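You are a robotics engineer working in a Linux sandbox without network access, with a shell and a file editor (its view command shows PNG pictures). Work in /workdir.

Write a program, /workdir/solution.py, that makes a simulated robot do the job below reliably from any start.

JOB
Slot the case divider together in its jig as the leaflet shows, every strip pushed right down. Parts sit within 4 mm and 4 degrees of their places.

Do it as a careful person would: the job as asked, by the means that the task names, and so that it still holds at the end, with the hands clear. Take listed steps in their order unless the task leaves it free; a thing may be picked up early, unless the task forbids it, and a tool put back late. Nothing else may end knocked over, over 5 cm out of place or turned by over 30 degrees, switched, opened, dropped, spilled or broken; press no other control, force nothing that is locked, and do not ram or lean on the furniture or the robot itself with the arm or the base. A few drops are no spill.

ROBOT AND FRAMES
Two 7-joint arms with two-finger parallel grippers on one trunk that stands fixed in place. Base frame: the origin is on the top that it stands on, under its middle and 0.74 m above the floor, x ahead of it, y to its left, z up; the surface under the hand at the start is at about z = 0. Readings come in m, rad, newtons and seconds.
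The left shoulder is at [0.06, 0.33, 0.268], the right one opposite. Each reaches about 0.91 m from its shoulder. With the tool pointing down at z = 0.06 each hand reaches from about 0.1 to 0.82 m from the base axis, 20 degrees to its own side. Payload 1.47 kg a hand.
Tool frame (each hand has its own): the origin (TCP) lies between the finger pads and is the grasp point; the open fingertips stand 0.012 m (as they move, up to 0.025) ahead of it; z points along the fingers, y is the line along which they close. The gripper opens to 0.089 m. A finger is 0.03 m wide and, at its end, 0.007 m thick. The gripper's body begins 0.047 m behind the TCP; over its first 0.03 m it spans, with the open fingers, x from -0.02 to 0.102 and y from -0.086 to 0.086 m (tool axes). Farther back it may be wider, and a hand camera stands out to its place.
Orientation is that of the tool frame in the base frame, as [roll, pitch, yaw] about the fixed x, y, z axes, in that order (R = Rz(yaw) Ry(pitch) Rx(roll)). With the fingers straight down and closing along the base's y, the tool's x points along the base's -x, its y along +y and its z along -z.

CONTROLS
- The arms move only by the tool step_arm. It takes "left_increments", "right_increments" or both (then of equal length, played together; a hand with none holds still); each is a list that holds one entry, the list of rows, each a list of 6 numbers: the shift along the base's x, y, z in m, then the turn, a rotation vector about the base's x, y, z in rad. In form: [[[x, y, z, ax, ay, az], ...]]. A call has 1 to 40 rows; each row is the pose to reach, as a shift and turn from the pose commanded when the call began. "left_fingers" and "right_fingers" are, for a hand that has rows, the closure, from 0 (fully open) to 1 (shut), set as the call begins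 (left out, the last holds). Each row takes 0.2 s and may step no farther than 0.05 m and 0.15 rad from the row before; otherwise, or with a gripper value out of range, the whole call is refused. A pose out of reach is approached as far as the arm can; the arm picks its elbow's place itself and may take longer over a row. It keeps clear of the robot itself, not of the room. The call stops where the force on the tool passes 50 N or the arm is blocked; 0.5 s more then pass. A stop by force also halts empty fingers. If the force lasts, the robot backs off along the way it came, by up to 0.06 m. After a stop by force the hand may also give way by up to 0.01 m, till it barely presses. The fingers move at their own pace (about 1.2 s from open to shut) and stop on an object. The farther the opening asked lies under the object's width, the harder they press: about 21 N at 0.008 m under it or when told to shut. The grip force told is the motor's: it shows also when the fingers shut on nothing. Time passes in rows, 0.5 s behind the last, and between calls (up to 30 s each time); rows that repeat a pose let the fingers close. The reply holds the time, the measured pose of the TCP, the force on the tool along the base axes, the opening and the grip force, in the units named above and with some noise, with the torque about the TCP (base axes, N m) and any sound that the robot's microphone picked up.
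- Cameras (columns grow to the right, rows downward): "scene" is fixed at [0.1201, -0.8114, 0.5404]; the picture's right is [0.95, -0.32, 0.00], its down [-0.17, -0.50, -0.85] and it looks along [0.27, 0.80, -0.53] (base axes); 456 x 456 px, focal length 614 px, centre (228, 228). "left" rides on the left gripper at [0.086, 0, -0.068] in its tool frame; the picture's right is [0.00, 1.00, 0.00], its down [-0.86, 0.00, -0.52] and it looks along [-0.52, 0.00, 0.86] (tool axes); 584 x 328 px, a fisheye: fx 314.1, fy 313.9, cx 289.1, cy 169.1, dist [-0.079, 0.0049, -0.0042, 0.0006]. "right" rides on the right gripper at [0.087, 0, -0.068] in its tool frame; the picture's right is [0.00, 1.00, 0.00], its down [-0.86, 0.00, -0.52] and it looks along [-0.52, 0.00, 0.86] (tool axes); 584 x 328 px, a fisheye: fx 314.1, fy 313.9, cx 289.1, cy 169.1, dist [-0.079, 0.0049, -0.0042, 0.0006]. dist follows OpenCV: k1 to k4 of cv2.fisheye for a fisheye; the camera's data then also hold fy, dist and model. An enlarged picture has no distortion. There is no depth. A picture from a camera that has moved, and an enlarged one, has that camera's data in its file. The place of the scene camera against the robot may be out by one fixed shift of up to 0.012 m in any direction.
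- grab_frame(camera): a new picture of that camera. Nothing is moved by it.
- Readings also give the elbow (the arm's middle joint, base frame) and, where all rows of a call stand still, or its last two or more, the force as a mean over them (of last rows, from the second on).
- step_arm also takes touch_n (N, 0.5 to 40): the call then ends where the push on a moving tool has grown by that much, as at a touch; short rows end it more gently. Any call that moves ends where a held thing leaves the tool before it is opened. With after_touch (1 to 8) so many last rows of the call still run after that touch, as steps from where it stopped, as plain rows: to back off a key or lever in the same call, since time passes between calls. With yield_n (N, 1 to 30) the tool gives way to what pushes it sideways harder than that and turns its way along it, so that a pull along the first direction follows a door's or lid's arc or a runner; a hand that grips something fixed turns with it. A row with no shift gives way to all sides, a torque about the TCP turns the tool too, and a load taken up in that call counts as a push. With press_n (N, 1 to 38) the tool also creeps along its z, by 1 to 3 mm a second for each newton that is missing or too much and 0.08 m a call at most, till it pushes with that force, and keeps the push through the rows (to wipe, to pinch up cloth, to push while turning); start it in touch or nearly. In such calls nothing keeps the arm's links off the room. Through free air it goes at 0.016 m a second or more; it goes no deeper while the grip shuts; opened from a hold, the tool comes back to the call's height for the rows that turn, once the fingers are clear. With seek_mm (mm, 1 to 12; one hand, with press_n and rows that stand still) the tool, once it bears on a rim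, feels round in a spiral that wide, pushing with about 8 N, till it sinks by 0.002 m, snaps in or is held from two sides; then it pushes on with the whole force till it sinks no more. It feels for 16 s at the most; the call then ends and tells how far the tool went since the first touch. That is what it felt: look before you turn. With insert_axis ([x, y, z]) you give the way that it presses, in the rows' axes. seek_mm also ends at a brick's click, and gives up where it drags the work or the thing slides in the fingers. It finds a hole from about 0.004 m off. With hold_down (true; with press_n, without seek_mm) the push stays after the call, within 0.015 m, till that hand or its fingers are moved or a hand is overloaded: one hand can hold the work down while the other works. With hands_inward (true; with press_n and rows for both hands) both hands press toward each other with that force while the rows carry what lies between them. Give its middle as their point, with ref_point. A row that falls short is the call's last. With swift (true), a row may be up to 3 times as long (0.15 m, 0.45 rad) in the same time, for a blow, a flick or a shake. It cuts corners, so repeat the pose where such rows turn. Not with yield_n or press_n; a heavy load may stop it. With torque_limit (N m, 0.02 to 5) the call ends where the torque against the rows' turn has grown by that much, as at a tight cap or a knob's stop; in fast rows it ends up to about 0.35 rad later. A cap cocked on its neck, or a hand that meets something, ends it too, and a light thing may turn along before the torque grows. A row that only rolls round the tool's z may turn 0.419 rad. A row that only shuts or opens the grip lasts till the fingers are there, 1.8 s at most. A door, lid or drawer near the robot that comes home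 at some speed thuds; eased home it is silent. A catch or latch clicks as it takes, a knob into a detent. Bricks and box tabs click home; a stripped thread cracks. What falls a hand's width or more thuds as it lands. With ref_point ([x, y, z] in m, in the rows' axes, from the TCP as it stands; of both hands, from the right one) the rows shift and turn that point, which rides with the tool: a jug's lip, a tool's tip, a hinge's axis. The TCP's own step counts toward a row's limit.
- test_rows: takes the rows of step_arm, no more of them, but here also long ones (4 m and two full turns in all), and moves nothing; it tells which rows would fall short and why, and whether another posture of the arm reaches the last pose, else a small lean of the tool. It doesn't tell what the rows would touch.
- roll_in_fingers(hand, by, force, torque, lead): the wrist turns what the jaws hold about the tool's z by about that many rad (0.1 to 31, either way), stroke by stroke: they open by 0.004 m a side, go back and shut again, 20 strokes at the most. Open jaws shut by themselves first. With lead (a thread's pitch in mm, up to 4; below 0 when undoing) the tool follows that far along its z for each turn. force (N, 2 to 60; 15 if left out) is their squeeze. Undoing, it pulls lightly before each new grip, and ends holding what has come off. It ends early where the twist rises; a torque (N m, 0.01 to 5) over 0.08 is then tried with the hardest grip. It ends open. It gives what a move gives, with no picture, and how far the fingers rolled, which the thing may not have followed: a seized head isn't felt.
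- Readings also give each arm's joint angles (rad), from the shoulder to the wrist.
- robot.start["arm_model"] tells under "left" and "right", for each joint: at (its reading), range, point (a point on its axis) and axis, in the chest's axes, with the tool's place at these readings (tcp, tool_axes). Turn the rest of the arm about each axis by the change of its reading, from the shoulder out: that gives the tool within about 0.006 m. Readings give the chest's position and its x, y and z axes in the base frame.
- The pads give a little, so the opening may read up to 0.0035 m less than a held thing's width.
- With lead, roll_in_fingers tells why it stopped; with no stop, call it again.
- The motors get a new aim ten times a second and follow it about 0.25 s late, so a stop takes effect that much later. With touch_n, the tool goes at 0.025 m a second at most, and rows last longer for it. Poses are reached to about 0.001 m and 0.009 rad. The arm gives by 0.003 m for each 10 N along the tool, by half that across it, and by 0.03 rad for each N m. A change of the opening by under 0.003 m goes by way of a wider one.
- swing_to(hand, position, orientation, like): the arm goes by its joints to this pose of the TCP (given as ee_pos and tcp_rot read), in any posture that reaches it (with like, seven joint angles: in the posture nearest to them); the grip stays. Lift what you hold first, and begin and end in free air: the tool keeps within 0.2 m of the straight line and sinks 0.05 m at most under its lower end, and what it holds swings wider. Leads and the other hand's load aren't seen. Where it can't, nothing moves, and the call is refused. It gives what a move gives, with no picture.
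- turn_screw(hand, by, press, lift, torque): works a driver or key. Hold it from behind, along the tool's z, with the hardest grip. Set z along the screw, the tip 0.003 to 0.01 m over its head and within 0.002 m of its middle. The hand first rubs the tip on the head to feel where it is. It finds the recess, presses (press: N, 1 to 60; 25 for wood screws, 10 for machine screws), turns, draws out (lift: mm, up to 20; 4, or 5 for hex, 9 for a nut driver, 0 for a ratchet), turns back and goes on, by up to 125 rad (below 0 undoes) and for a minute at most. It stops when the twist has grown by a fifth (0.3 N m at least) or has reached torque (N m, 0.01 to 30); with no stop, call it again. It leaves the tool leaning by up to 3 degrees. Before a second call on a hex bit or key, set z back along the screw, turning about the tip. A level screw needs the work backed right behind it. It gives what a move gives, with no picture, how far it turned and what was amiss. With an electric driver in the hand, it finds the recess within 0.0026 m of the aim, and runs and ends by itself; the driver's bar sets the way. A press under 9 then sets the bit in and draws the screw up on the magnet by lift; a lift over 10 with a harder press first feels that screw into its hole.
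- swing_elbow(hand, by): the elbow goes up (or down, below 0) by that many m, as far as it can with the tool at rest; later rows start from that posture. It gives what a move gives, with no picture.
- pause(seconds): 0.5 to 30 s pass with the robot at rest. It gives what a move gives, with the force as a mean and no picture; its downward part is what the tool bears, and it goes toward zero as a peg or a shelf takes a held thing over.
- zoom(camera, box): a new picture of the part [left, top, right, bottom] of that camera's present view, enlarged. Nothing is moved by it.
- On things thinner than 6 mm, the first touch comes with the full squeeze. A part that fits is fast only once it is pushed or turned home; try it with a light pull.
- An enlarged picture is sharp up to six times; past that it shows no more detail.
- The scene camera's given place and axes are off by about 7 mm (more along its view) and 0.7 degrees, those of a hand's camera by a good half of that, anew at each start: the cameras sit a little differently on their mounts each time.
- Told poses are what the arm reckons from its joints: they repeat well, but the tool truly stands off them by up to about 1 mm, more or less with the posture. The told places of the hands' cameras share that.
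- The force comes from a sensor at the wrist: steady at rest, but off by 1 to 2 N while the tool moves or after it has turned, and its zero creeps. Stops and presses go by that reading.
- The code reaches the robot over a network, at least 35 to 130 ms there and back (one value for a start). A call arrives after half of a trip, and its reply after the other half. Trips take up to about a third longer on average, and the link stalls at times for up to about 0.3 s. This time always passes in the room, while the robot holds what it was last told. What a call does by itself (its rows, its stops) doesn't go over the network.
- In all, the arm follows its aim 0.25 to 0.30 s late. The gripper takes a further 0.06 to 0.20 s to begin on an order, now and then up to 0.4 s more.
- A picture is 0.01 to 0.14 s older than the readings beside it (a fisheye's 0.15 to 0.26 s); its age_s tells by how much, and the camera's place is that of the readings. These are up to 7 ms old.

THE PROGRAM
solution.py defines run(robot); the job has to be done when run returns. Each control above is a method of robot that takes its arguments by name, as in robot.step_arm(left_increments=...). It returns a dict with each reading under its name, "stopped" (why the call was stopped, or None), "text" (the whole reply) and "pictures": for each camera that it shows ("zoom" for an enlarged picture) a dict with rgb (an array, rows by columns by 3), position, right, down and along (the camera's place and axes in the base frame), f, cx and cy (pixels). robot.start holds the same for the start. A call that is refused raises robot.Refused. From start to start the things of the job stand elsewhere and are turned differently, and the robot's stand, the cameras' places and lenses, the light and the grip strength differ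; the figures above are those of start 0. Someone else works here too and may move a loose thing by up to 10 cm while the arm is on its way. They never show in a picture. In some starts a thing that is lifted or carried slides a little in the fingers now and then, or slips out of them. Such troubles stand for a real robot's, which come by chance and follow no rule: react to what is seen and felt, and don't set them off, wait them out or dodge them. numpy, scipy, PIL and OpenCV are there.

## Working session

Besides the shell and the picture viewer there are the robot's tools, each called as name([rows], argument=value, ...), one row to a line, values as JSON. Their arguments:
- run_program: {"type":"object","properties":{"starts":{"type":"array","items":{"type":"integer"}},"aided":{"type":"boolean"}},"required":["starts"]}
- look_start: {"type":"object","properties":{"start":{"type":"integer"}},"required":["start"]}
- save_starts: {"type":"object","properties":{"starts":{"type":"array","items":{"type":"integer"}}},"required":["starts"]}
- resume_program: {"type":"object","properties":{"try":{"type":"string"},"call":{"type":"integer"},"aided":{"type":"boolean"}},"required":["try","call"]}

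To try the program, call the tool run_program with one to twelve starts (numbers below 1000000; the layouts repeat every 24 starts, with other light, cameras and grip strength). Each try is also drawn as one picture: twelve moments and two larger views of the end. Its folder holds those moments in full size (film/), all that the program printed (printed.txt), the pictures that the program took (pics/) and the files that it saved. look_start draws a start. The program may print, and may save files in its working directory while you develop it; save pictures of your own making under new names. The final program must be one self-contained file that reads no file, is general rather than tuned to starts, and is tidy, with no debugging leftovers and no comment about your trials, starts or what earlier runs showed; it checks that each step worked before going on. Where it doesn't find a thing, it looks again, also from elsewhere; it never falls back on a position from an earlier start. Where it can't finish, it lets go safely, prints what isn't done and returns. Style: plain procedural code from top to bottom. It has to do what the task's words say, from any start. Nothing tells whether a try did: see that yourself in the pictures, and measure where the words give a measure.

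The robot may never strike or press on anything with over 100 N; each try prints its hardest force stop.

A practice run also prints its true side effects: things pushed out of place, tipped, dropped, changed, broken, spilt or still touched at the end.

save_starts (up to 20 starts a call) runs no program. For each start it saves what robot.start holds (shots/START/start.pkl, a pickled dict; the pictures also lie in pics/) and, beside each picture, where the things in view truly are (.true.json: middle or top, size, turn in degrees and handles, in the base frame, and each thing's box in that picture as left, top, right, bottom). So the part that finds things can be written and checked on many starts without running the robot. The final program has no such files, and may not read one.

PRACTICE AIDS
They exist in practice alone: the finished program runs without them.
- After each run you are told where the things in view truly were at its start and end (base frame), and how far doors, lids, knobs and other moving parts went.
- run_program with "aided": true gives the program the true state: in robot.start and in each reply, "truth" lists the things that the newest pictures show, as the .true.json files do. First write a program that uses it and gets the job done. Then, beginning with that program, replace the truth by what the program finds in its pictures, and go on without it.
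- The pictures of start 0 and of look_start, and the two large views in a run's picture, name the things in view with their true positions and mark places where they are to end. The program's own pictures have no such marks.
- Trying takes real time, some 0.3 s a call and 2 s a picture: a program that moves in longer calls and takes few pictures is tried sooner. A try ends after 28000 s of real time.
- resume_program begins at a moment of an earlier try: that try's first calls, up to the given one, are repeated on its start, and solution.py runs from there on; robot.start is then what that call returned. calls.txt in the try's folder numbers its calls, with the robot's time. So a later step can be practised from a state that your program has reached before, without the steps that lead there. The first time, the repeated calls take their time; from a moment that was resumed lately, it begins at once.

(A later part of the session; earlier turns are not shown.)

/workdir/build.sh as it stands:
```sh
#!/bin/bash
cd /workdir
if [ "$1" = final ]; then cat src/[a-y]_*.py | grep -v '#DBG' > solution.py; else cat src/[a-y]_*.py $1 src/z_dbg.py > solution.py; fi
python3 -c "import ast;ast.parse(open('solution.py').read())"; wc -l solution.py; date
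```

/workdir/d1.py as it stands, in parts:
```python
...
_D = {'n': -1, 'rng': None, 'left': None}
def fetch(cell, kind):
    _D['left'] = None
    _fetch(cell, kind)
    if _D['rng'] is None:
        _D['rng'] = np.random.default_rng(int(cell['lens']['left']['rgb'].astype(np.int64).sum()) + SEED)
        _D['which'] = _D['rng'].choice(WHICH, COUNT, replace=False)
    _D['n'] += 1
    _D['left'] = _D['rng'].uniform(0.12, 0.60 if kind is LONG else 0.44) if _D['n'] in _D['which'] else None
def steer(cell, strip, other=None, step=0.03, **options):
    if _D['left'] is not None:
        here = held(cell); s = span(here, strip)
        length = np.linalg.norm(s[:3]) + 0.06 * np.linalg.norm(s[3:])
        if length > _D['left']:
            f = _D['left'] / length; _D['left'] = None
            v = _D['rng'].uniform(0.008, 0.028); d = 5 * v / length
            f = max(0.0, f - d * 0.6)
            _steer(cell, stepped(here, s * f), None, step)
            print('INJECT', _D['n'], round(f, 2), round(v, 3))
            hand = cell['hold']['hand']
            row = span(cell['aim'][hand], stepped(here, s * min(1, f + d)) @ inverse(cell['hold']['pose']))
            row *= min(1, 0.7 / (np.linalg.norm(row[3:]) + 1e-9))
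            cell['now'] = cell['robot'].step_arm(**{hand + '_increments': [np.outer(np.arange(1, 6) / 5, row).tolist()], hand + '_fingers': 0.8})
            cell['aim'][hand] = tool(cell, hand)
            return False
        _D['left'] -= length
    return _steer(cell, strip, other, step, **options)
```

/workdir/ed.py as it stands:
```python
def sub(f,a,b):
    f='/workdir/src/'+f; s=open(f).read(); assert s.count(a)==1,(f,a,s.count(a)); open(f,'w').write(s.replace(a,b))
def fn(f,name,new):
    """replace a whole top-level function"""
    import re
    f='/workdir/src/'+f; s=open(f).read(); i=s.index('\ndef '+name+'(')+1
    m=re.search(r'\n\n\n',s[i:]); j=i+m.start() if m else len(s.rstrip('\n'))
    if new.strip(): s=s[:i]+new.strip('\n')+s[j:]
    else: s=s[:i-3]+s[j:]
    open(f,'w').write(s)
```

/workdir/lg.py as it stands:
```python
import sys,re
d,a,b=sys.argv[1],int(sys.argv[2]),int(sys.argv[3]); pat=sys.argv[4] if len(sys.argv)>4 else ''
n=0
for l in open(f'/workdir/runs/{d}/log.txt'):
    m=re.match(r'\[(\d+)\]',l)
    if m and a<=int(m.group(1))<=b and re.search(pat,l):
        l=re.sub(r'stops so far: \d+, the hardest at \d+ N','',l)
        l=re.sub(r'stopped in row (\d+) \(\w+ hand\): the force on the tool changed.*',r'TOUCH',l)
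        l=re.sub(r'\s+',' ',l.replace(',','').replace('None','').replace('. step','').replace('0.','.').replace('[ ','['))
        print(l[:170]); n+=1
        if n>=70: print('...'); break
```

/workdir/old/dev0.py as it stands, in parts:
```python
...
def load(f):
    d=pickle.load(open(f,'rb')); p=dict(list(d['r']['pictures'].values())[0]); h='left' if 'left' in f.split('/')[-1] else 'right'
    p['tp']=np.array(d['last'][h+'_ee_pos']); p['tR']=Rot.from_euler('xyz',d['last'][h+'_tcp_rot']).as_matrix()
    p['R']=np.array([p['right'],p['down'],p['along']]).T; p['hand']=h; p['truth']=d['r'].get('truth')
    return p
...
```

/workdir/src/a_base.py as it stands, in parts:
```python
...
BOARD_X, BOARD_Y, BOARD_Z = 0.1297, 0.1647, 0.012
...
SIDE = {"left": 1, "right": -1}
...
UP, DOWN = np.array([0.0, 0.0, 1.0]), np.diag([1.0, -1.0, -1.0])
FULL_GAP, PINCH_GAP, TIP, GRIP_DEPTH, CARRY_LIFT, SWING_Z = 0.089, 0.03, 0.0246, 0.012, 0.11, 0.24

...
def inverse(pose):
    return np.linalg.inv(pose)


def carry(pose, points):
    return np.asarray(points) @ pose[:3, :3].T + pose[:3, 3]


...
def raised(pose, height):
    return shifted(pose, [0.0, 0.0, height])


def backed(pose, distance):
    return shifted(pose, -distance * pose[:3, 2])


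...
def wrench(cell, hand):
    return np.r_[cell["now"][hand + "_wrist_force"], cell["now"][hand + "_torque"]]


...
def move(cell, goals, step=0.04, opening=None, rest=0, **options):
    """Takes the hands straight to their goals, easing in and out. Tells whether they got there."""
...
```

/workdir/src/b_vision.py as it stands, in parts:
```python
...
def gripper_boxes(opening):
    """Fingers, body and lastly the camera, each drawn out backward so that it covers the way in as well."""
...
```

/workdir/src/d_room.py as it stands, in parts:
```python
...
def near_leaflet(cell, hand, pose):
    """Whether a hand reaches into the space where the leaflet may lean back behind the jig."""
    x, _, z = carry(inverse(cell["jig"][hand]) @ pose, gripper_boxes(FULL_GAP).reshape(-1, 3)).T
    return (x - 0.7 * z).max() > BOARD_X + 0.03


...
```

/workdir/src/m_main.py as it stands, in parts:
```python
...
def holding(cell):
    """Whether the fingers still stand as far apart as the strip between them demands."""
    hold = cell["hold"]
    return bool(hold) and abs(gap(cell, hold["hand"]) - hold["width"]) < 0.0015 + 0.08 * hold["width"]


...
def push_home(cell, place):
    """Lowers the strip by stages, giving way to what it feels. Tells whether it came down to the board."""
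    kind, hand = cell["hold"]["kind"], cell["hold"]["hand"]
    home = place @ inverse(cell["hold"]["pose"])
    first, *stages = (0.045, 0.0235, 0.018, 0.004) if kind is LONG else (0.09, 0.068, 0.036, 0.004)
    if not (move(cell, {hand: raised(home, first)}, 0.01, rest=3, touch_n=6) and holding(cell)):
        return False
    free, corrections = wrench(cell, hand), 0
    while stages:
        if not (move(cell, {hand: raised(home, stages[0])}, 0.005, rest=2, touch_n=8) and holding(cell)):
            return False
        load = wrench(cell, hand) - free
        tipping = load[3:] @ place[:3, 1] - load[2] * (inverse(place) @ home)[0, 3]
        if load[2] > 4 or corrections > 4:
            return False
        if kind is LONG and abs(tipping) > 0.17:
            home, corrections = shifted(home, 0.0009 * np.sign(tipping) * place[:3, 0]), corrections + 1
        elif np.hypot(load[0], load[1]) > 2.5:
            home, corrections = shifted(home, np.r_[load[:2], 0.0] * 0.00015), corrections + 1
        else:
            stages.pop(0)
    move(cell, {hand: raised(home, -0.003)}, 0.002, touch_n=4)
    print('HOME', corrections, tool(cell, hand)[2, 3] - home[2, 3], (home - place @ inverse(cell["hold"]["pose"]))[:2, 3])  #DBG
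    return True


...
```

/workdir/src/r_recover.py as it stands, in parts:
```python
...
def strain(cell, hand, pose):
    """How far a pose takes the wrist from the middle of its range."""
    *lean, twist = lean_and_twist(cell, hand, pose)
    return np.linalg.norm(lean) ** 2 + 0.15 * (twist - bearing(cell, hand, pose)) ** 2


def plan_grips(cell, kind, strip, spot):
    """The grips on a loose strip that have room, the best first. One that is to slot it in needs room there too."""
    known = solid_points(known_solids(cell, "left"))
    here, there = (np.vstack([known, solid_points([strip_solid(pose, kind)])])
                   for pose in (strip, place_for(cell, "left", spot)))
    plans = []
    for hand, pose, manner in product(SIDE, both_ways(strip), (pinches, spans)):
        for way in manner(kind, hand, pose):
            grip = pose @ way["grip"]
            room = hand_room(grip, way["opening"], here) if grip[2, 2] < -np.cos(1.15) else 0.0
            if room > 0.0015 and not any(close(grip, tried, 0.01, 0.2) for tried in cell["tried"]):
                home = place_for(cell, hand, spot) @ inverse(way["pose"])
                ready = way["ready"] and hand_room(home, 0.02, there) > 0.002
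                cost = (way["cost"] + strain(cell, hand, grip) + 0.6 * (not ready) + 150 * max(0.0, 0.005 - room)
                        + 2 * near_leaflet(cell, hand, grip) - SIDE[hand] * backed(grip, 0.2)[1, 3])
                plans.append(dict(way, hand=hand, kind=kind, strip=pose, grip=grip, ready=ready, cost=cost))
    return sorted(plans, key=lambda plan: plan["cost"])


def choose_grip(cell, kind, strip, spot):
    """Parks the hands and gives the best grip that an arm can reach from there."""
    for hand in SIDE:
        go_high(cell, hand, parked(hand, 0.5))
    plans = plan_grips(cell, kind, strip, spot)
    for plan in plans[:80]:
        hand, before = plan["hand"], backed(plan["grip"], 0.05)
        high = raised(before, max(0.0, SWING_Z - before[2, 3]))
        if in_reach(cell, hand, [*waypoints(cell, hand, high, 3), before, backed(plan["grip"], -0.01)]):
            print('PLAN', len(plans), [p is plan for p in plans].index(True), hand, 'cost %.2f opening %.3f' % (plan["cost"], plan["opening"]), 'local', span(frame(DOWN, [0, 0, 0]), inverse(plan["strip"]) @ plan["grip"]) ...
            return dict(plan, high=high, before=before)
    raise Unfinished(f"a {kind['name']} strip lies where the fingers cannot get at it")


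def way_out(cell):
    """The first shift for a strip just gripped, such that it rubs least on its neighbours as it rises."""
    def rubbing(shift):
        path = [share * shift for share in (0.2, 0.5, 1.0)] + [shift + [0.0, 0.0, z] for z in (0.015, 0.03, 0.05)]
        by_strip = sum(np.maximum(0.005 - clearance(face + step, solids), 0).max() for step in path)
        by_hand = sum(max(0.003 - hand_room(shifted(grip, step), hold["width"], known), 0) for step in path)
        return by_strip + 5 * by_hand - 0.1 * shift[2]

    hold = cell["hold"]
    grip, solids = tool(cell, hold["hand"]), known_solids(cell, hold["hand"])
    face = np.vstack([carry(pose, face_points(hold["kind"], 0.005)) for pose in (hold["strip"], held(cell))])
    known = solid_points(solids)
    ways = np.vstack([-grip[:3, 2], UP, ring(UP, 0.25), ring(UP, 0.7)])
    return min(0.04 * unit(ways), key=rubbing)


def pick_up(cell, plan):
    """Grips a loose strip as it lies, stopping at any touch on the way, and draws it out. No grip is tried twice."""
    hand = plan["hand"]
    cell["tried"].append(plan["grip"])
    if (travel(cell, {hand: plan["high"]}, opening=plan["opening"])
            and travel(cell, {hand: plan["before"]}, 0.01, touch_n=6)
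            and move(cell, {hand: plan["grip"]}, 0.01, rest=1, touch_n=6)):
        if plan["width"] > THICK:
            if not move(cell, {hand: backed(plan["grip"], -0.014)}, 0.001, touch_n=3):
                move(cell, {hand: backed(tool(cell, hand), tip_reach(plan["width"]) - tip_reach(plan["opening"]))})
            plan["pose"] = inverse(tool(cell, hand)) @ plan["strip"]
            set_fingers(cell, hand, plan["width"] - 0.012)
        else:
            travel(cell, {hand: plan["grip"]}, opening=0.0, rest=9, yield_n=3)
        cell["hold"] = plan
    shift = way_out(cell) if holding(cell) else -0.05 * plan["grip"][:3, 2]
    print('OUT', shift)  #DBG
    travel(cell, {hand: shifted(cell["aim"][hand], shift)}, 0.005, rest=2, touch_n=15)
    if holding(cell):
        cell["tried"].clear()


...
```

resume_program(try="017_start6", call=297, aided=true)

```text
start 6: the program ran to its end; ended at 898 s after 136 calls; force stops 0; side effects: none; picture: runs/024_start6/film.png
truly, at the start (base frame, m): long divider strip middle [0.422, 0.294, 0.052], turned -19.0 degrees; long divider strip middle [0.407, 0.252, 0.052], turned -19.0 degrees; long divider strip middle [0.392, 0.209, 0.052], turned -19.0 degrees; short divider strip middle [0.281, -0.321, 0.052], turned 11.0 degrees; short divider strip middle [0.29, -0.365, 0.052], turned 11.0 degrees; short divider strip middle [0.298, -0.41, 0.052], turned 11.0 degrees; short divider strip middle [0.307, -0.454, 0.052], turned 11.0 degrees; leaflet middle [0.646, -0.14, 0.133], turned -98.0 degrees; short strip stand middle [0.294, -0.387, 0.018], turned -79.0 degrees; long strip stand middle [0.407, 0.252, 0.018], turned -109.0 degrees
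truly, at the end (base frame, m): long divider strip middle [0.3, -0.05, 0.052], turned -90.0 degrees; long divider strip middle [0.36, -0.05, 0.052], turned -90.0 degrees; long divider strip middle [0.42, -0.05, 0.052], turned -90.0 degrees; short divider strip middle [0.361, 0.04, 0.052], turned 0.0 degrees; short divider strip middle [0.29, -0.365, 0.052], turned 11.0 degrees; short divider strip middle [0.298, -0.409, 0.052], turned 11.0 degrees; short divider strip middle [0.307, -0.454, 0.052], turned 11.0 degrees; long strip stand middle [0.407, 0.252, 0.018], turned -109.0 degrees
DONE
```

```bash
cd /workdir && d=$(ls runs | tail -1); echo $d; python3 lg.py $d 13 45
```

```text
024_start6
[14] . swin r 652.6 [.3073 -.1428 .3352] F [-.1 -.2 -.2] T [.04 .0 -.01] gap .0888 
[15] truth [.277 -.261 .022] 5.0 118 [.0 .043] mine-truth mm [-.7 .9 1.7] 
[15] LOOSE short [.2781 -.2584 .04 ] 5 .64 [.2763 -.2601 .0237] [1. .08 .01] [-.07 .86 -.5 ] 
[16] . swin l 671.5 [.3404 .4999 .3598] F [.6 .0 -1.2] T [.01 .09 .01] gap .0888 
[17] . swin r 673.9 [.3398 -.5002 .3602] F [.1 .0 .1] T [.01 .01 .0] gap .0888 
```

```bash
cd /workdir && python3 lg.py 024_start6 46 118; python3 - <<'E'
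import pickle
L=pickle.load(open('/workdir/runs/024_start6/log.pkl','rb'))
k=0
for n,kw,r in L:
    if n=='test_rows' and k<6: k+=1; print(list(kw)[0][0],[l[:330] for l in r['text'].split('\n') if not l.startswith(('left_','right_','clock','chest'))])
E
```

```text
[50] PLAN 33 32 right cost 1.96 opening .064 local [-.134 .008 -.077 -2.059 -.48 .995] lean [.03 .9 . -2.99] 
[51] r 685.2 [.3953 -.3891 .2995] F [.3 .2 .1] T [-.02 .02 .02] gap .0636 
[52] r 688.9 [.4519 -.2784 .2398] F [.6 .4 -.1] T [-.03 .05 .05] gap .0636 
[53] r 695.9 [.4511 -.278 .081] F [-.1 .1 .1] T [-.01 -.01 .03] gap .0636 the right wrist leant on something up to 14 N 
[54] r 698.8 [.4124 -.2768 .0506] F [.0 .2 .2] T [-.02 -.02 .01] gap .0636 
[55] r 702.5 [.4148 -.2765 .0582] F [.4 -.7 6.3] T [.37 .08 -.08] gap .0127 
[55] OUT [.039 -.0012 .0312] 
[56] r 705.7 [.452 -.2779 .0874] F [.2 .0 -.1] T [.0 .02 .0] gap .0032 
[57] r 707.9 [.4519 -.2776 .2058] F [.2 .2 -.4] T [-.01 .04 .03] gap .0032 
[58] r 712.6 [.416 -.1674 .2785] F [-.6 .5 -.1] T [-.04 -.06 .05] gap .0029 
[59] r 717.3 [.3883 -.158 .3326] F [-.5 -1.4 .6] T [-.44 -.07 .07] gap .0064 
[60] r 722.0 [.4236 -.1285 .3082] F [-.5 .2 .2] T [-.03 -.09 .02] gap .0032 
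[61] r 727.0 [.4515 .0014 .3022] F [-.1 .1 .1] T [.01 -.05 .01] gap .0032 
[62] r 731.6 [.4008 -.0999 .3299] F [-.2 .3 -.1] T [-.04 -.02 .01] gap .0029 
[63] r 736.3 [.3272 -.1072 .3491] F [-.5 .4 .1] T [-.06 -.05 -.05] gap .0029 
[64] r 741.0 [.3525 -.1088 .3491] F [-.4 .5 .3] T [-.09 -.01 -.06] gap .0029 
[65] l 743.6 [.3461 .2867 .3526] F [-.3 .3 -.8] T [-.11 -.03 .02] gap .03 
[66] l 746.3 [.3529 .0729 .3438] F [-1.3 .4 -.2] T [-.07 -.1 .16] gap .03 
[67] l 75.4 [.3563 .0057 .3001] F [.2 -.3 .1] T [.02 .02 -.03] gap .03 
[68] l 751.8 [.3565 .0058 .3] F [.8 -.3 .2] T [.03 .01 .09] gap .0029 
[68] HANDOVER True 
[69] r 753.1 [.3524 -.1087 .349] F [-.7 .7 .3] T [-.06 -.03 -.1] gap .0227 
[70] r 756.4 [.3497 -.2033 .3792] F [-.1 .8 .3] T [-.08 .0 -.02] gap .0227 
[71] . swin r 758.7 [.3401 -.3802 .3599] F [-.1 .0 .0] T [-.01 -.01 .0] gap .0227 
[72] l 759.6 [.3563 .0058 .3] F [.0 -.2 .0] T [.01 .0 .01] gap .0029 
[73] l 76.5 [.3563 .0071 .3012] F [-.1 -.3 -.1] T [.01 -.01 .02] gap .0029 
[74] l 763.9 [.3795 -.0059 .2959] F [1.0 -.5 -.2] T [.04 .13 -.06] gap .0029 
[75] l 767.4 [.3899 -.0001 .288] F [1.9 -1.0 -.8] T [.14 .28 .01] gap .0029 
[76] . swin r 769.6 [.3403 -.2999 .34] F [-.2 .2 .0] T [-.03 -.03 .0] gap .0227 
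[77] r 771.5 [.3403 -.3 .3401] F [-.2 .0 .3] T [.0 -.03 .01] gap .0888 
[78] l 774.0 [.3895 .0403 .1903] F [2.0 -.7 -.7] T [.11 .31 .0] gap .0029 
[78] r 774.0 [.3614 -.1472 .3264] F [-.2 .3 .2] T [-.05 -.02 -.01] gap .0888 
[79] MEASURE .8835616438356164 [-.0164 . .0119 . .1697 -. ] 
[79] truth [.35 .04 .15] .0 10 [.09 .21] mine-truth mm [-.1 .2 .9] 
[80] l 776.7 [.4055 .0397 .1941] F [1.9 -.6 -.5] T [.09 .29 -.02] gap .0029 
[80] r 776.7 [.3399 -.3006 .3405] F [-.1 .2 .1] T [-.04 -.01 -.01] gap .0888 
[81] l 778.8 [.4054 .0395 .1745] F [-.1 -.1 .2] T [.02 -.03 .0] gap .0029 
[82] l 78.9 [.4052 .0391 .1521] F [.1 .1 .0] T [-.01 .01 .0] gap .0029 
[83] l 783.4 [.4053 .0392 .1199] F [-.1 .0 -.1] T [.0 -.01 .0] gap .0029 
[84] l 785.7 [.4061 .0395 .0925] F [.6 .0 .2] T [.02 -.01 .0] gap .0029 TOUCH 
[85] l 787.8 [.4056 .0392 .1953] F [.2 .0 -.2] T [.0 .02 .0] gap .0029 
[86] l 79.3 [.4058 .0392 .1946] F [.0 -.1 -.2] T [.01 .01 .0] gap .0029 
[86] r 79.3 [.3615 -.1478 .3265] F [-.4 .3 .1] T [-.05 -.05 -.03] gap .0888 
[87] MEASURE .8116438356164384 [.0002 . . . .0001 . ] 
[87] truth [.36 .039 .162] .0 0 [.122 .203] mine-truth mm [.2 .1 .6] 
[88] l 792.9 [.4058 .0403 .1945] F [.0 .0 -.1] T [.01 .0 -.01] gap .0029 
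[88] r 792.9 [.3403 -.3001 .3401] F [-.3 -.1 -.2] T [.01 -.03 .0] gap .0888 
[89] l 795.0 [.4053 .04 .1748] F [.1 .0 .0] T [.01 .01 .01] gap .0029 
[90] l 797.0 [.4053 .0401 .1529] F [.0 .0 .2] T [.01 .0 .0] gap .0029 
[91] l 799.5 [.4059 .0394 .1204] F [.9 -.3 .1] T [.01 -.07 .0] gap .0029 
[92] l 801.8 [.4055 .0395 .0924] F [.4 .1 .8] T [-.01 -.05 .0] gap .0029 TOUCH 
[93] l 803.9 [.4058 .0394 .1954] F [-.1 .1 .1] T [.0 -.02 -.01] gap .0029 
[94] l 806.4 [.4056 .0396 .1941] F [-.1 .0 .0] T [.0 -.03 .0] gap .0029 
[94] r 806.4 [.3612 -.1473 .3267] F [-.3 .0 -.2] T [.01 -.04 -.02] gap .0888 
[95] MEASURE .821917808219178 [-.0004 . .0004 . .0009 . ] 
[95] truth [.36 .039 .161] .0 0 [.121 .201] mine-truth mm [-.3 .6 .5] 
[96] l 809.0 [.4056 .0395 .1941] F [.0 .0 .1] T [.02 .0 .0] gap .0029 
[96] r 809.0 [.34 -.3002 .34] F [-.4 -.1 .0] T [.01 -.05 -.01] gap .0888 
[97] l 811.0 [.4058 .0399 .1743] F [-.2 .1 .0] T [-.01 -.02 .0] gap .0029 
[98] l 813.1 [.4061 .0398 .1524] F [-.1 .1 .0] T [-.01 -.02 .0] gap .0029 
[99] l 815.6 [.4063 .0401 .1207] F [.4 -.2 .1] T [.05 -.03 -.01] gap .0029 
[100] l 817.9 [.4061 .04 .0924] F [.1 .1 .8] T [.01 .0 .0] gap .0029 TOUCH 
[101] l 82.0 [.406 .0399 .1951] F [.2 .0 -.3] T [.01 .04 .0] gap .0029 
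[102] l 822.5 [.4059 .04 .1938] F [.1 .0 -.1] T [.0 .01 .0] gap .0029 
[102] r 822.5 [.3614 -.1469 .3266] F [-.5 .3 .2] T [-.05 -.07 -.03] gap .0888 
[103] MEASURE .815068493150685 [.0001 . -.0008 . -.0025 . ] 
[103] truth [.36 .04 .162] .0 0 [.121 .202] mine-truth mm [-. -.1 .1] 
[104] l 825.0 [.4059 .0399 .1939] F [-.1 .2 .0] T [-.02 -.03 .01] gap .0029 
[104] r 825.0 [.3398 -.3001 .3403] F [-.2 .3 -.1] T [-.05 -.02 .0] gap .0888 
[105] l 827.1 [.4056 .0397 .1742] F [-.2 -.1 -.3] T [.03 -.02 .0] gap .0029 
...
l ['left hand would fall short: row 3, 4, 5 (row 3: the arm would meet the other arm; short by 0.032 m and 0.122 rad; another posture of the arm reaches the last pose)']
r ["right hand would fall short: row 3, 4, 5 (row 3: the arm would meet the robot's body; short by 0.05 m and 2.723 rad; no clear posture reaches the last pose from here)"]
r ["right hand would fall short: row 3, 4, 5 (row 3: the arm would meet the robot's body; short by 0.041 m and 0.122 rad; no clear posture reaches the last pose from here)"]
r ["right hand would fall short: row 3, 4, 5 (row 3: the arm would meet the robot's body; short by 0.05 m and 2.775 rad; no clear posture reaches the last pose from here)"]
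l ['left hand would fall short: row 3, 4, 5 (row 3: the arm would meet the other arm; short by 0.163 m and 2.932 rad; no clear posture reaches the last pose from here)']
l ['left hand would fall short: row 3, 4, 5 (row 3: the arm would meet the other arm; short by 0.205 m and 0.209 rad; no clear posture reaches the last pose from here)']
```

```bash
cd /workdir && python3 - <<'E'
from ed import *
M='m_main.py'
sub(M,'Tells whether it came down to the board."""','Tells whether it is in far enough to be let go."""')
sub(M,'''        if not (move(cell, {hand: raised(home, stages[0])}, 0.005, rest=2, touch_n=8) and holding(cell)):
            return False
        load = wrench(cell, hand) - free
        tipping = load[3:] @ place[:3, 1] - load[2] * (inverse(place) @ home)[0, 3]
        if load[2] > 4 or corrections > 4:
            return False
''','''        arrived = move(cell, {hand: raised(home, stages[0])}, 0.005, rest=2, touch_n=8)
        load = wrench(cell, hand) - free
        tipping = load[3:] @ place[:3, 1] - load[2] * (inverse(place) @ home)[0, 3]
        if not (arrived and holding(cell)) or load[2] > 4 or corrections > 4:
            return holding(cell) and len(stages) == 1
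''')
E
sed -i "s/.replace('0.','.')//; s/    print(l\[:170\])/    l=re.sub(r'(?<!\\\\d)0\\\\.','.',l); print(l[:170])/" lg.py; ./build.sh r1.py
```

```text
1397 solution.py
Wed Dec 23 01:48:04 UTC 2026
```

resume_program(try="017_start6", call=201, aided=true)

```text
start 6: the program ran to its end; ended at 597 s after 83 calls; force stops 0; side effects: none; picture: runs/025_start6/film.png
truly, at the start (base frame, m): long divider strip middle [0.422, 0.294, 0.052], turned -19.0 degrees; long divider strip middle [0.407, 0.252, 0.052], turned -19.0 degrees; long divider strip middle [0.392, 0.209, 0.052], turned -19.0 degrees; short divider strip middle [0.281, -0.321, 0.052], turned 11.0 degrees; short divider strip middle [0.29, -0.365, 0.052], turned 11.0 degrees; short divider strip middle [0.298, -0.41, 0.052], turned 11.0 degrees; short divider strip middle [0.307, -0.454, 0.052], turned 11.0 degrees; leaflet middle [0.646, -0.14, 0.133], turned -98.0 degrees; short strip stand middle [0.294, -0.387, 0.018], turned -79.0 degrees; long strip stand middle [0.407, 0.252, 0.018], turned -109.0 degrees
truly, at the end (base frame, m): long divider strip middle [0.3, -0.051, 0.052], turned -90.0 degrees; long divider strip middle [0.36, -0.051, 0.052], turned -90.0 degrees; long divider strip middle [0.42, -0.051, 0.052], turned -90.0 degrees; short divider strip middle [0.36, 0.039, 0.052], turned 0.0 degrees; short divider strip middle [0.29, -0.365, 0.052], turned 11.0 degrees; short divider strip middle [0.298, -0.409, 0.052], turned 11.0 degrees; short divider strip middle [0.307, -0.454, 0.052], turned 11.0 degrees; short strip stand middle [0.294, -0.387, 0.018], turned -79.0 degrees; long strip stand middle [0.407, 0.252, 0.018], turned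 -109.0 degrees; leaflet middle [0.668, -0.139, 0.133], turned -93.0 degrees
DONE
```

resume_program(try="017_start12", call=286, aided=true)

```text
start 12: the program ran to its end; ended at 661 s after 43 calls; force stops 0; side effects: none; picture: runs/026_start12/film.png
truly, at the start (base frame, m): long divider strip middle [0.47, 0.295, 0.052], turned -1.0 degrees; long divider strip middle [0.47, 0.25, 0.052], turned -1.0 degrees; long divider strip middle [0.47, 0.205, 0.052], turned -1.0 degrees; short divider strip middle [0.476, -0.319, 0.052], turned -21.0 degrees; short divider strip middle [0.46, -0.361, 0.052], turned -21.0 degrees; short divider strip middle [0.444, -0.403, 0.052], turned -21.0 degrees; short divider strip middle [0.427, -0.445, 0.052], turned -21.0 degrees; long strip stand middle [0.47, 0.25, 0.018], turned -91.0 degrees; short strip stand middle [0.452, -0.382, 0.018], turned -111.0 degrees; leaflet middle [0.707, -0.036, 0.133], turned -92.0 degrees
truly, at the end (base frame, m): long divider strip middle [0.3, -0.05, 0.052], turned -90.0 degrees; long divider strip middle [0.359, -0.05, 0.052], turned -90.0 degrees; long divider strip middle [0.42, -0.05, 0.052], turned -90.0 degrees; short divider strip middle [0.36, 0.04, 0.052], turned 0.0 degrees; short divider strip middle [0.359, -0.02, 0.052], turned 0.0 degrees; short divider strip middle [0.444, -0.403, 0.052], turned -21.0 degrees; short divider strip middle [0.428, -0.445, 0.052], turned -21.0 degrees; long strip stand middle [0.47, 0.251, 0.018], turned -91.0 degrees
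DONE
```

resume_program(try="017_start12", call=221, aided=true)

```text
start 12: the program ran to its end; ended at 560 s after 55 calls; force stops 0; side effects: none; picture: runs/027_start12/film.png
truly, at the start (base frame, m): long divider strip middle [0.47, 0.295, 0.052], turned -1.0 degrees; long divider strip middle [0.47, 0.25, 0.052], turned -1.0 degrees; long divider strip middle [0.47, 0.205, 0.052], turned -1.0 degrees; short divider strip middle [0.476, -0.319, 0.052], turned -21.0 degrees; short divider strip middle [0.46, -0.361, 0.052], turned -21.0 degrees; short divider strip middle [0.444, -0.403, 0.052], turned -21.0 degrees; short divider strip middle [0.427, -0.445, 0.052], turned -21.0 degrees; long strip stand middle [0.47, 0.25, 0.018], turned -91.0 degrees; short strip stand middle [0.452, -0.382, 0.018], turned -111.0 degrees; leaflet middle [0.707, -0.036, 0.133], turned -92.0 degrees
truly, at the end (base frame, m): long divider strip middle [0.3, -0.049, 0.052], turned -90.0 degrees; long divider strip middle [0.36, -0.049, 0.052], turned -90.0 degrees; long divider strip middle [0.42, -0.049, 0.052], turned -90.0 degrees; short divider strip middle [0.359, 0.041, 0.052], turned 0.0 degrees; short divider strip middle [0.359, -0.02, 0.052], turned 0.0 degrees; short divider strip middle [0.444, -0.403, 0.052], turned -21.0 degrees; short divider strip middle [0.428, -0.445, 0.052], turned -21.0 degrees; long strip stand middle [0.47, 0.251, 0.018], turned -91.0 degrees
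DONE
```

resume_program(try="017_start2", call=71, aided=true)

```text
start 2: the program ran to its end; ended at 231 s after 43 calls; force stops 0; side effects: none; picture: runs/028_start2/film.png
truly, at the start (base frame, m): long divider strip middle [0.331, 0.294, 0.052], turned 0.0 degrees; long divider strip middle [0.33, 0.249, 0.052], turned 0.0 degrees; long divider strip middle [0.33, 0.204, 0.052], turned 0.0 degrees; short divider strip middle [0.422, -0.31, 0.052], turned -4.0 degrees; short divider strip middle [0.419, -0.355, 0.052], turned -4.0 degrees; short divider strip middle [0.417, -0.4, 0.052], turned -4.0 degrees; short divider strip middle [0.414, -0.445, 0.052], turned -4.0 degrees; leaflet middle [0.636, 0.003, 0.133], turned -86.0 degrees; long strip stand middle [0.33, 0.249, 0.018], turned -90.0 degrees; short strip stand middle [0.418, -0.377, 0.018], turned -94.0 degrees
truly, at the end (base frame, m): long divider strip middle [0.331, 0.295, 0.052], turned 0.0 degrees; long divider strip middle [0.31, -0.05, 0.052], turned -90.0 degrees; long divider strip middle [0.37, -0.051, 0.052], turned -90.0 degrees; short divider strip middle [0.422, -0.31, 0.052], turned -4.0 degrees; short divider strip middle [0.419, -0.355, 0.052], turned -4.0 degrees; short divider strip middle [0.417, -0.4, 0.052], turned -4.0 degrees; short divider strip middle [0.414, -0.445, 0.052], turned -4.0 degrees; long strip stand middle [0.331, 0.249, 0.018], turned -90.0 degrees; short strip stand middle [0.418, -0.377, 0.018], turned -94.0 degrees; leaflet middle [0.636, 0.003, 0.133], turned -86.0 degrees
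DONE
```

```bash
cd /workdir && for d in $(ls runs | tail -4); do echo $d; python3 lg.py $d 0 999 'LOOSE|PLAN|OUT|HANDO|PRESS|leant|stops so|MEASURE' | head -20; done
```

```text
025_start6
[13] LOOSE short [.3059 -.2107 .04 ] 5 .65 [.2784 -.2613 .0233] [-1. -.06 -.05] [-.04 .92 -.38] 
[16] PLAN 12 0 right cost 2.44 opening .088 local [-.09 -.019 -.04 1.571 . -. ] lean [-.39 -.07 -. .05] 
[22] OUT [-.0036 .019 .0461] 
[37] LOOSE short [.2748 -.2434 .04 ] 5 .66 [.2794 -.263 .0243] [-1. -.08 -.05] [-.05 .91 -.42] 
[45] PLAN 19 5 right cost 7.10 opening .029 local [.134 -.003 -.08 2.58 .188 1.246] lean [.49 .98 . .52] 
[49] OUT [. . .04] 
[56] HANDOVER True 
[66] MEASURE .9383561643835616 [.0007 -. -.0023 . .0125 . ] 
[82] PRESS [-.0003 -.0006] 
026_start12
[13] LOOSE short [.362 -.0207 .04 ] 5 .44 [.3606 -.0187 .0955] [-1. . .06] [.06 .05 1. ] 
[16] PLAN 1790 0 right cost .23 opening .018 local [.03 . -.012 -. -. . ] lean [-.05 .06 . . ] 
[20] OUT [-.0069 .0069 .0388] 
[26] MEASURE .8664383561643836 [.0014 . -.0005 -. -.0026 . ] 
[42] PRESS [-.0006 -.0008] 
027_start12
[13] LOOSE short [.3596 -.1488 .04 ] 5 .67 [.3664 -.2299 .0306] [-1. -. -.] [-. .7 .72] 
[25] LOOSE short [.3664 -.2299 .04 ] 5 .64 [.3666 -.2296 .0304] [-1. -. -.] [-. .7 .72] 
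[28] PLAN 298 0 right cost .86 opening .029 local [.112 -.002 -.012 .3 . -. ] lean [-.47 -. -. . ] 
[32] OUT [. . .04] 
[38] MEASURE .7773972602739726 [.0007 . -.0023 -. -.005 . ] 
[54] PRESS [-.0005 -.0004] 
028_start2
[13] LOOSE long [.321 .1023 .04 ] 5 .63 [.3216 .1681 .0276] [-1. -. -.] [-. .75 .66] 
[16] PLAN 696 0 left cost .51 opening .029 local [. -.002 -.012 .3 -. . ] lean [-.55 -. -. . ] 
[20] OUT [. . .04] 
[26] MEASURE .8519553072625698 [-.0002 -. -.0021 . -.0029 -. ] 
[42] PRESS [-.0006 -.0007] 
```

```bash
cd /workdir && python3 - <<'E'
from ed import *
fn('d_room.py','near_leaflet','''
def toward_leaflet(cell, hand, pose):
    """How far a hand and its wrist reach into the space where the leaflet may lean back behind the jig."""
    corners = [corner for low, high in gripper_boxes(0.0)[-2:] for corner in product(*zip(low, high))]
    x, _, z = carry(inverse(cell["jig"][hand]) @ pose, corners).T
    return max(0.0, (x - 0.7 * z).max() - BOARD_X - 0.02)
''')
R='r_recover.py'
sub(R,'''                cost = (way["cost"] + strain(cell, hand, grip) + 0.6 * (not ready) + 150 * max(0.0, 0.005 - room)
                        + 2 * near_leaflet(cell, hand, grip) - SIDE[hand] * backed(grip, 0.2)[1, 3])
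                plans.append(dict(way, hand=hand, kind=kind, strip=pose, grip=grip, ready=ready, cost=cost))
''','''                risk = toward_leaflet(cell, hand, backed(grip, APPROACH))
                cost = (way["cost"] + strain(cell, hand, grip) + 0.6 * (not ready) + 150 * max(0.0, 0.005 - room)
                        + 80 * risk - SIDE[hand] * backed(grip, 0.2)[1, 3])
                if risk < 0.08:
                    plans.append(dict(way, hand=hand, kind=kind, strip=pose, grip=grip, ready=ready, cost=cost))
''')
sub(R,'backed(plan["grip"], 0.05)','backed(plan["grip"], APPROACH)')
sub(R,'-0.05 * plan["grip"]','-APPROACH * plan["grip"]')
sub(R,'min(0.04 * unit','min(APPROACH * unit')
sub('a_base.py','''FULL_GAP, PINCH_GAP, TIP, GRIP_DEPTH, CARRY_LIFT, SWING_Z = 0.089, 0.03, 0.0246, 0.012, 0.11, 0.24''','''FULL_GAP, PINCH_GAP, TIP, GRIP_DEPTH = 0.089, 0.03, 0.0246, 0.012
APPROACH, CARRY_LIFT, SWING_Z = 0.04, 0.11, 0.24''')
s=open('drop.py').read()
s=s.replace("hand + '_fingers': 0.8","hand + '_fingers': 0.8 if cell['hold']['width'] < 0.01 else 0.0").replace("uniform(0.12,","uniform(0.07,")
s+='''_pick_up = pick_up
def pick_up(cell, plan):
    _pick_up(cell, plan)
    _D['left'] = _D['rng'].uniform(0.03, 0.5) if _D['rng'].uniform() < 0.3 else None
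'''
open('drop.py','w').write(s)
E
python3 t12.py 017_start6; (echo; echo 'SEED, WHICH, COUNT = 1, [0,1,2,3,4,5,6], 4'; cat drop.py) > d1.py; ./build.sh d1.py
```

```text
017_start6_214 113 n12 t3.8 r c2.6 w0.08 at -0.09 z[ 0. 1. -0.] slant 0.0 lean [-0.4 -0.1 0.1] out [0. 0.] t0.6 meet [0.7 0.2 0.4] [-0.8 -0.3 0.4] t0.2
017_start6_406 120 n34 t3.9 r c4.2 w0.00 at 0.13 z[-0.4 0. 0.9] slant 0.3 lean [ 0.7 -0.4 -3.2] out [-0.4 -0.4] t0.6 meet [1.5 0. 1.2] [-1.2 0.2 -1.3] t0.2
017_start6_60 88 n276 t4.1 r c2.6 w0.08 at 0.00 z[ 0. 1. -0.] slant 0.0 lean [ 0. 0. -1.6] out [0. 0.] t0.6 meet [0.7 0.1 0.2] [-0.8 -0.2 0.2] t0.2
1416 solution.py
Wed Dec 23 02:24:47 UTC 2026
```

run_program(starts=[3,8,9,10,11,13,15,21], aided=true)

```text
start 3: the program ran to its end; ended at 808 s after 372 calls; force stops 0; side effects: none; picture: runs/029_start3/film.png
truly, at the start (base frame, m): long divider strip middle [0.293, 0.304, 0.052], turned 9.0 degrees; long divider strip middle [0.3, 0.259, 0.052], turned 9.0 degrees; long divider strip middle [0.307, 0.215, 0.052], turned 9.0 degrees; short divider strip middle [0.367, -0.318, 0.052], turned -2.0 degrees; short divider strip middle [0.365, -0.363, 0.052], turned -2.0 degrees; short divider strip middle [0.364, -0.408, 0.052], turned -2.0 degrees; short divider strip middle [0.362, -0.453, 0.052], turned -2.0 degrees; leaflet middle [0.671, -0.141, 0.133], turned -94.0 degrees; short strip stand middle [0.364, -0.385, 0.018], turned -92.0 degrees; long strip stand middle [0.3, 0.259, 0.018], turned -81.0 degrees
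truly, at the end (base frame, m): long divider strip middle [0.3, -0.049, 0.052], turned 90.0 degrees; long divider strip middle [0.36, -0.049, 0.052], turned -90.0 degrees; long divider strip middle [0.42, -0.049, 0.052], turned -90.0 degrees; short divider strip middle [0.36, 0.04, 0.052], turned 0.0 degrees; short divider strip middle [0.36, -0.02, 0.052], turned 0.0 degrees; short divider strip middle [0.361, -0.08, 0.052], turned 0.0 degrees; short divider strip middle [0.361, -0.14, 0.052], turned 0.0 degrees; short strip stand middle [0.364, -0.384, 0.018], turned -92.0 degrees; long strip stand middle [0.3, 0.26, 0.018], turned -81.0 degrees
Done: all strips are slotted in and pressed down.

start 8: the program ran to its end; ended at 940 s after 432 calls; force stops 0; side effects: none; picture: runs/029_start8/film.png
truly, at the start (base frame, m): long divider strip middle [0.485, 0.297, 0.052], turned -8.0 degrees; long divider strip middle [0.478, 0.253, 0.052], turned -8.0 degrees; long divider strip middle [0.472, 0.208, 0.052], turned -8.0 degrees; short divider strip middle [0.365, -0.303, 0.052], turned -18.0 degrees; short divider strip middle [0.351, -0.346, 0.052], turned -18.0 degrees; short divider strip middle [0.337, -0.388, 0.052], turned -18.0 degrees; short divider strip middle [0.322, -0.431, 0.052], turned -18.0 degrees; short strip stand middle [0.344, -0.367, 0.018], turned -108.0 degrees; long strip stand middle [0.478, 0.253, 0.018], turned -98.0 degrees; leaflet middle [0.634, -0.078, 0.133], turned -84.0 degrees
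truly, at the end (base frame, m): long divider strip middle [0.3, -0.051, 0.052], turned -90.0 degrees; long divider strip middle [0.36, -0.051, 0.052], turned 90.0 degrees; long divider strip middle [0.42, -0.051, 0.052], turned -90.0 degrees; short divider strip middle [0.36, 0.039, 0.052], turned 0.0 degrees; short divider strip middle [0.36, -0.021, 0.052], turned 0.0 degrees; short divider strip middle [0.361, -0.081, 0.052], turned 0.0 degrees; short divider strip middle [0.36, -0.141, 0.052], turned 0.0 degrees; short strip stand middle [0.344, -0.366, 0.018], turned -108.0 degrees; long strip stand middle [0.478, 0.253, 0.018], turned -98.0 degrees
Done: all strips are slotted in and pressed down.

start 9: the program ran to its end; ended at 1177 s after 514 calls; force stops 0; side effects: none; picture: runs/029_start9/film.png
truly, at the start (base frame, m): long divider strip middle [0.346, 0.285, 0.052], turned -25.0 degrees; long divider strip middle [0.327, 0.244, 0.052], turned -25.0 degrees; long divider strip middle [0.308, 0.203, 0.052], turned -25.0 degrees; short divider strip middle [0.384, -0.276, 0.052], turned -6.0 degrees; short divider strip middle [0.379, -0.321, 0.052], turned -6.0 degrees; short divider strip middle [0.375, -0.366, 0.052], turned -6.0 degrees; short divider strip middle [0.37, -0.411, 0.052], turned -6.0 degrees; short strip stand middle [0.377, -0.343, 0.018], turned -96.0 degrees; long strip stand middle [0.327, 0.244, 0.018], turned -115.0 degrees; leaflet middle [0.634, -0.048, 0.133], turned -92.0 degrees
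truly, at the end (base frame, m): long divider strip middle [0.3, -0.049, 0.052], turned -90.0 degrees; long divider strip middle [0.36, -0.049, 0.052], turned 90.0 degrees; long divider strip middle [0.42, -0.049, 0.052], turned -90.0 degrees; short divider strip middle [0.36, 0.04, 0.052], turned 0.0 degrees; short divider strip middle [0.36, -0.02, 0.052], turned 0.0 degrees; short divider strip middle [0.359, -0.08, 0.052], turned 0.0 degrees; short divider strip middle [0.36, -0.139, 0.052], turned 0.0 degrees; short strip stand middle [0.377, -0.343, 0.018], turned -96.0 degrees; long strip stand middle [0.327, 0.244, 0.018], turned -115.0 degrees
Not done, with 6 of 7 strips put in: a short strip was not found

start 10: the program ran to its end; ended at 1090 s after 482 calls; force stops 0; side effects: none; picture: runs/029_start10/film.png
truly, at the start (base frame, m): long divider strip middle [0.376, 0.314, 0.052], turned 18.0 degrees; long divider strip middle [0.39, 0.271, 0.052], turned 18.0 degrees; long divider strip middle [0.404, 0.228, 0.052], turned 18.0 degrees; short divider strip middle [0.355, -0.328, 0.052], turned 6.0 degrees; short divider strip middle [0.36, -0.373, 0.052], turned 6.0 degrees; short divider strip middle [0.364, -0.418, 0.052], turned 6.0 degrees; short divider strip middle [0.369, -0.462, 0.052], turned 6.0 degrees; long strip stand middle [0.39, 0.271, 0.018], turned -72.0 degrees; leaflet middle [0.621, -0.168, 0.133], turned -85.0 degrees; short strip stand middle [0.362, -0.395, 0.018], turned -84.0 degrees
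truly, at the end (base frame, m): long divider strip middle [0.3, -0.049, 0.052], turned 90.0 degrees; long divider strip middle [0.36, -0.049, 0.052], turned -90.0 degrees; long divider strip middle [0.42, -0.049, 0.052], turned -90.0 degrees; short divider strip middle [0.36, 0.04, 0.052], turned 0.0 degrees; short divider strip middle [0.36, -0.02, 0.052], turned 0.0 degrees; short divider strip middle [0.36, -0.08, 0.052], turned 0.0 degrees; short divider strip middle [0.361, -0.14, 0.052], turned 0.0 degrees; short strip stand middle [0.362, -0.393, 0.018], turned -84.0 degrees; long strip stand middle [0.39, 0.272, 0.018], turned -72.0 degrees; leaflet middle [0.628, -0.165, 0.133], turned -87.0 degrees
Done: all strips are slotted in and pressed down.

start 11: the program ran to its end; ended at 787 s after 367 calls; force stops 0; side effects: none; picture: runs/029_start11/film.png
truly, at the start (base frame, m): long divider strip middle [0.314, 0.264, 0.052], turned -4.0 degrees; long divider strip middle [0.311, 0.219, 0.052], turned -4.0 degrees; long divider strip middle [0.309, 0.174, 0.052], turned -4.0 degrees; short divider strip middle [0.294, -0.317, 0.052], turned 6.0 degrees; short divider strip middle [0.299, -0.361, 0.052], turned 6.0 degrees; short divider strip middle [0.303, -0.406, 0.052], turned 6.0 degrees; short divider strip middle [0.308, -0.451, 0.052], turned 6.0 degrees; long strip stand middle [0.311, 0.219, 0.018], turned -94.0 degrees; short strip stand middle [0.301, -0.384, 0.018], turned -84.0 degrees; leaflet middle [0.657, -0.179, 0.133], turned -81.0 degrees
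truly, at the end (base frame, m): long divider strip middle [0.3, -0.05, 0.052], turned -90.0 degrees; long divider strip middle [0.36, -0.05, 0.052], turned 90.0 degrees; long divider strip middle [0.42, -0.051, 0.052], turned -90.0 degrees; short divider strip middle [0.36, 0.04, 0.052], turned 0.0 degrees; short divider strip middle [0.36, -0.02, 0.052], turned 0.0 degrees; short divider strip middle [0.36, -0.08, 0.052], turned 0.0 degrees; short divider strip middle [0.359, -0.141, 0.052], turned 0.0 degrees; short strip stand middle [0.301, -0.383, 0.018], turned -84.0 degrees; long strip stand middle [0.312, 0.221, 0.018], turned -93.0 degrees
Done: all strips are slotted in and pressed down.

start 13: the program ran to its end; ended at 757 s after 352 calls; force stops 0; side effects: none; picture: runs/029_start13/film.png
truly, at the start (base frame, m): long divider strip middle [0.311, 0.248, 0.052], turned -3.0 degrees; long divider strip middle [0.308, 0.203, 0.052], turned -3.0 degrees; long divider strip middle [0.306, 0.158, 0.052], turned -3.0 degrees; short divider strip middle [0.422, -0.282, 0.052], turned 15.0 degrees; short divider strip middle [0.434, -0.326, 0.052], turned 15.0 degrees; short divider strip middle [0.445, -0.369, 0.052], turned 15.0 degrees; short divider strip middle [0.456, -0.413, 0.052], turned 15.0 degrees; long strip stand middle [0.308, 0.203, 0.018], turned -93.0 degrees; leaflet middle [0.701, -0.06, 0.133], turned -89.0 degrees; short strip stand middle [0.439, -0.347, 0.018], turned -75.0 degrees
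truly, at the end (base frame, m): long divider strip middle [0.3, -0.049, 0.052], turned 90.0 degrees; long divider strip middle [0.36, -0.049, 0.052], turned -90.0 degrees; long divider strip middle [0.42, -0.049, 0.052], turned -90.0 degrees; short divider strip middle [0.36, 0.041, 0.052], turned 0.0 degrees; short divider strip middle [0.36, -0.019, 0.052], turned 0.0 degrees; short divider strip middle [0.36, -0.079, 0.052], turned 0.0 degrees; short divider strip middle [0.361, -0.139, 0.052], turned 0.0 degrees; short strip stand middle [0.439, -0.346, 0.018], turned -75.0 degrees; long strip stand middle [0.309, 0.205, 0.018], turned -93.0 degrees
Done: all strips are slotted in and pressed down.

start 15: the program ran to its end; ended at 999 s after 456 calls; force stops 0; side effects: none; picture: runs/029_start15/film.png
truly, at the start (base frame, m): long divider strip middle [0.284, 0.31, 0.052], turned 11.0 degrees; long divider strip middle [0.292, 0.266, 0.052], turned 11.0 degrees; long divider strip middle [0.301, 0.222, 0.052], turned 11.0 degrees; short divider strip middle [0.38, -0.273, 0.052], turned 6.0 degrees; short divider strip middle [0.384, -0.318, 0.052], turned 6.0 degrees; short divider strip middle [0.389, -0.363, 0.052], turned 6.0 degrees; short divider strip middle [0.393, -0.407, 0.052], turned 6.0 degrees; short strip stand middle [0.386, -0.34, 0.018], turned -84.0 degrees; long strip stand middle [0.292, 0.266, 0.018], turned -79.0 degrees; leaflet middle [0.686, -0.035, 0.133], turned -82.0 degrees
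truly, at the end (base frame, m): long divider strip middle [0.3, -0.051, 0.052], turned -90.0 degrees; long divider strip middle [0.36, -0.051, 0.052], turned -90.0 degrees; long divider strip middle [0.42, -0.051, 0.052], turned 90.0 degrees; short divider strip middle [0.36, 0.039, 0.052], turned 0.0 degrees; short divider strip middle [0.36, -0.021, 0.052], turned 0.0 degrees; short divider strip middle [0.36, -0.081, 0.052], turned 0.0 degrees; short divider strip middle [0.36, -0.141, 0.052], turned 0.0 degrees; short strip stand middle [0.386, -0.335, 0.018], turned -84.0 degrees; long strip stand middle [0.292, 0.267, 0.018], turned -80.0 degrees
Done: all strips are slotted in and pressed down.

start 21: the program ran to its end; ended at 1069 s after 482 calls; force stops 0; side effects: none; picture: runs/029_start21/film.png
truly, at the start (base frame, m): long divider strip middle [0.395, 0.259, 0.052], turned -4.0 degrees; long divider strip middle [0.392, 0.214, 0.052], turned -4.0 degrees; long divider strip middle [0.389, 0.169, 0.052], turned -4.0 degrees; short divider strip middle [0.413, -0.258, 0.052], turned -2.0 degrees; short divider strip middle [0.412, -0.303, 0.052], turned -2.0 degrees; short divider strip middle [0.411, -0.348, 0.052], turned -2.0 degrees; short divider strip middle [0.409, -0.393, 0.052], turned -2.0 degrees; long strip stand middle [0.392, 0.214, 0.018], turned -94.0 degrees; short strip stand middle [0.411, -0.326, 0.018], turned -92.0 degrees; leaflet middle [0.701, -0.039, 0.133], turned -87.0 degrees
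truly, at the end (base frame, m): long divider strip middle [0.3, -0.05, 0.052], turned 90.0 degrees; long divider strip middle [0.359, -0.05, 0.052], turned -90.0 degrees; long divider strip middle [0.42, -0.049, 0.052], turned 90.0 degrees; short divider strip middle [0.36, 0.04, 0.052], turned 0.0 degrees; short divider strip middle [0.36, -0.02, 0.052], turned 0.0 degrees; short divider strip middle [0.36, -0.079, 0.052], turned 0.0 degrees; short divider strip middle [0.36, -0.14, 0.052], turned 0.0 degrees; short strip stand middle [0.411, -0.325, 0.018], turned -92.0 degrees; long strip stand middle [0.392, 0.214, 0.018], turned -95.0 degrees
Done: all strips are slotted in and pressed down.
```

```bash
cd /workdir; for d in $(ls runs | tail -8); do echo $d inj $(grep -c INJECT runs/$d/log.txt) dumps $(grep -c DUMP runs/$d/log.txt) plans $(grep -c PLAN runs/$d/log.txt) ho $(grep -c HANDOVER runs/$d/log.txt); python3 lg.py $d 0 999 'leant|stops so|REFUSED|HANDOVER F|left the tool|out of reach' | sed 's/F \[.*gap/gap/' | head -8; done; python3 lg.py 029_start9 330 999 'INJECT|LOOSE|PLAN|OUT|HANDO|PRESS|MEASURE|HOME|SURVEY|TAKE'
```

```text
029_start10 inj 8 dumps 8 plans 8 ho 2
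029_start11 inj 4 dumps 4 plans 4 ho 1
029_start13 inj 4 dumps 4 plans 4 ho 0
029_start15 inj 6 dumps 6 plans 6 ho 2
029_start21 inj 5 dumps 7 plans 7 ho 2
[80] r 175.9 [.4792 -.0005 .288] gap .0 heard: thud stopped in row 14 (right hand): the held thing left the tool; the commanded pose is n
[434] l 959.0 [.3614 .0342 .3269] gap .0887 heard: thud stopped in row 12 (right hand): the held thing left the tool; the commanded pose is
[434] r 959.0 [.3892 -.1404 .1898] gap .0 heard: thud stopped in row 12 (right hand): the held thing left the tool; the commanded pose is now
029_start3 inj 5 dumps 5 plans 5 ho 0
029_start8 inj 6 dumps 6 plans 6 ho 2
029_start9 inj 3 dumps 5 plans 4 ho 1
[337] LOOSE short [.359 -.1394 .04 ] 5 .37 [.3599 -.1392 .0529] [-1. . -.] [-. . 1.] 
[349] LOOSE short [.3894 -.2918 .04 ] 5 .39 [.3601 -.1393 .053 ] [-1. . .] [. -. 1.] 
[361] LOOSE short [.3601 -.1393 .04 ] 5 .41 [.5166 -.1066 .049 ] [.02 1. .05] [-.4 -.04 .92] 
[373] LOOSE short [.5166 -.1066 .04 ] 5 .41 [.5355 -.1101 .0544] [.04 1. .04] [. -.04 1. ] 
[376] PLAN 1412 0 right cost .21 opening .018 local [-.03 -. -.012 -. -. . ] lean [.04 . . 1.54] 
[380] OUT [.0001 -.0017 .04 ] 
[395] LOOSE short [.5354 -.1122 .04 ] 5 .32 [.5516 -.1085 .0385] [-.04 -1. .01] [-.39 . -.92] 
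[407] LOOSE short [.3608 -.0516 .04 ] 5 .4 [.5166 -.0951 .0498] [.01 1. .07] [-.39 -.06 .92] 
[419] LOOSE short [.5166 -.0951 .04 ] 5 .43 [.536 -.0947 .054 ] [-.04 -1. -.07] [.02 -.07 1. ] 
[422] PLAN 1432 0 right cost .22 opening .018 local [-.03 . -.012 -. -. . ] lean [.07 .02 . 1.54] 
[426] OUT [.0009 -.0027 .0399] 
[441] LOOSE short [.5367 -.0974 .04 ] 5 .38 [.538 -.1039 .0505] [-.04 -1. . ] [.05 . 1. ] 
[453] LOOSE short [.3608 -.0516 .04 ] 5 .4 [.5164 -.093 .0502] [-.01 -1. -.07] [-.38 -.06 .92] 
[465] LOOSE short [.5164 -.093 .04 ] 5 .4 [.535 -.1086 .049 ] [-.03 -1. .02] [.02 .01 1. ] 
[477] LOOSE short [.3894 -.2918 .04 ] 5 .33 [.5205 -.1749 .0545] [.02 1. .08] [-.3 -.07 .95] 
[489] LOOSE short [.3922 .1882 .04 ] 5 .19 [.4987 .0553 .0551] [. 1. -.] [-.21 -. -.98] 
[501] LOOSE short [.4084 -.4719 .04 ] 5 .18 [.3619 -.233 .0406] [1. -.01 . ] [-. -.43 .9 ] 
[513] LOOSE short [.4132 .3681 .04 ] 5 .19 [.4102 .5814 .035 ] [-1. . -.] [. .48 -.88] 
```

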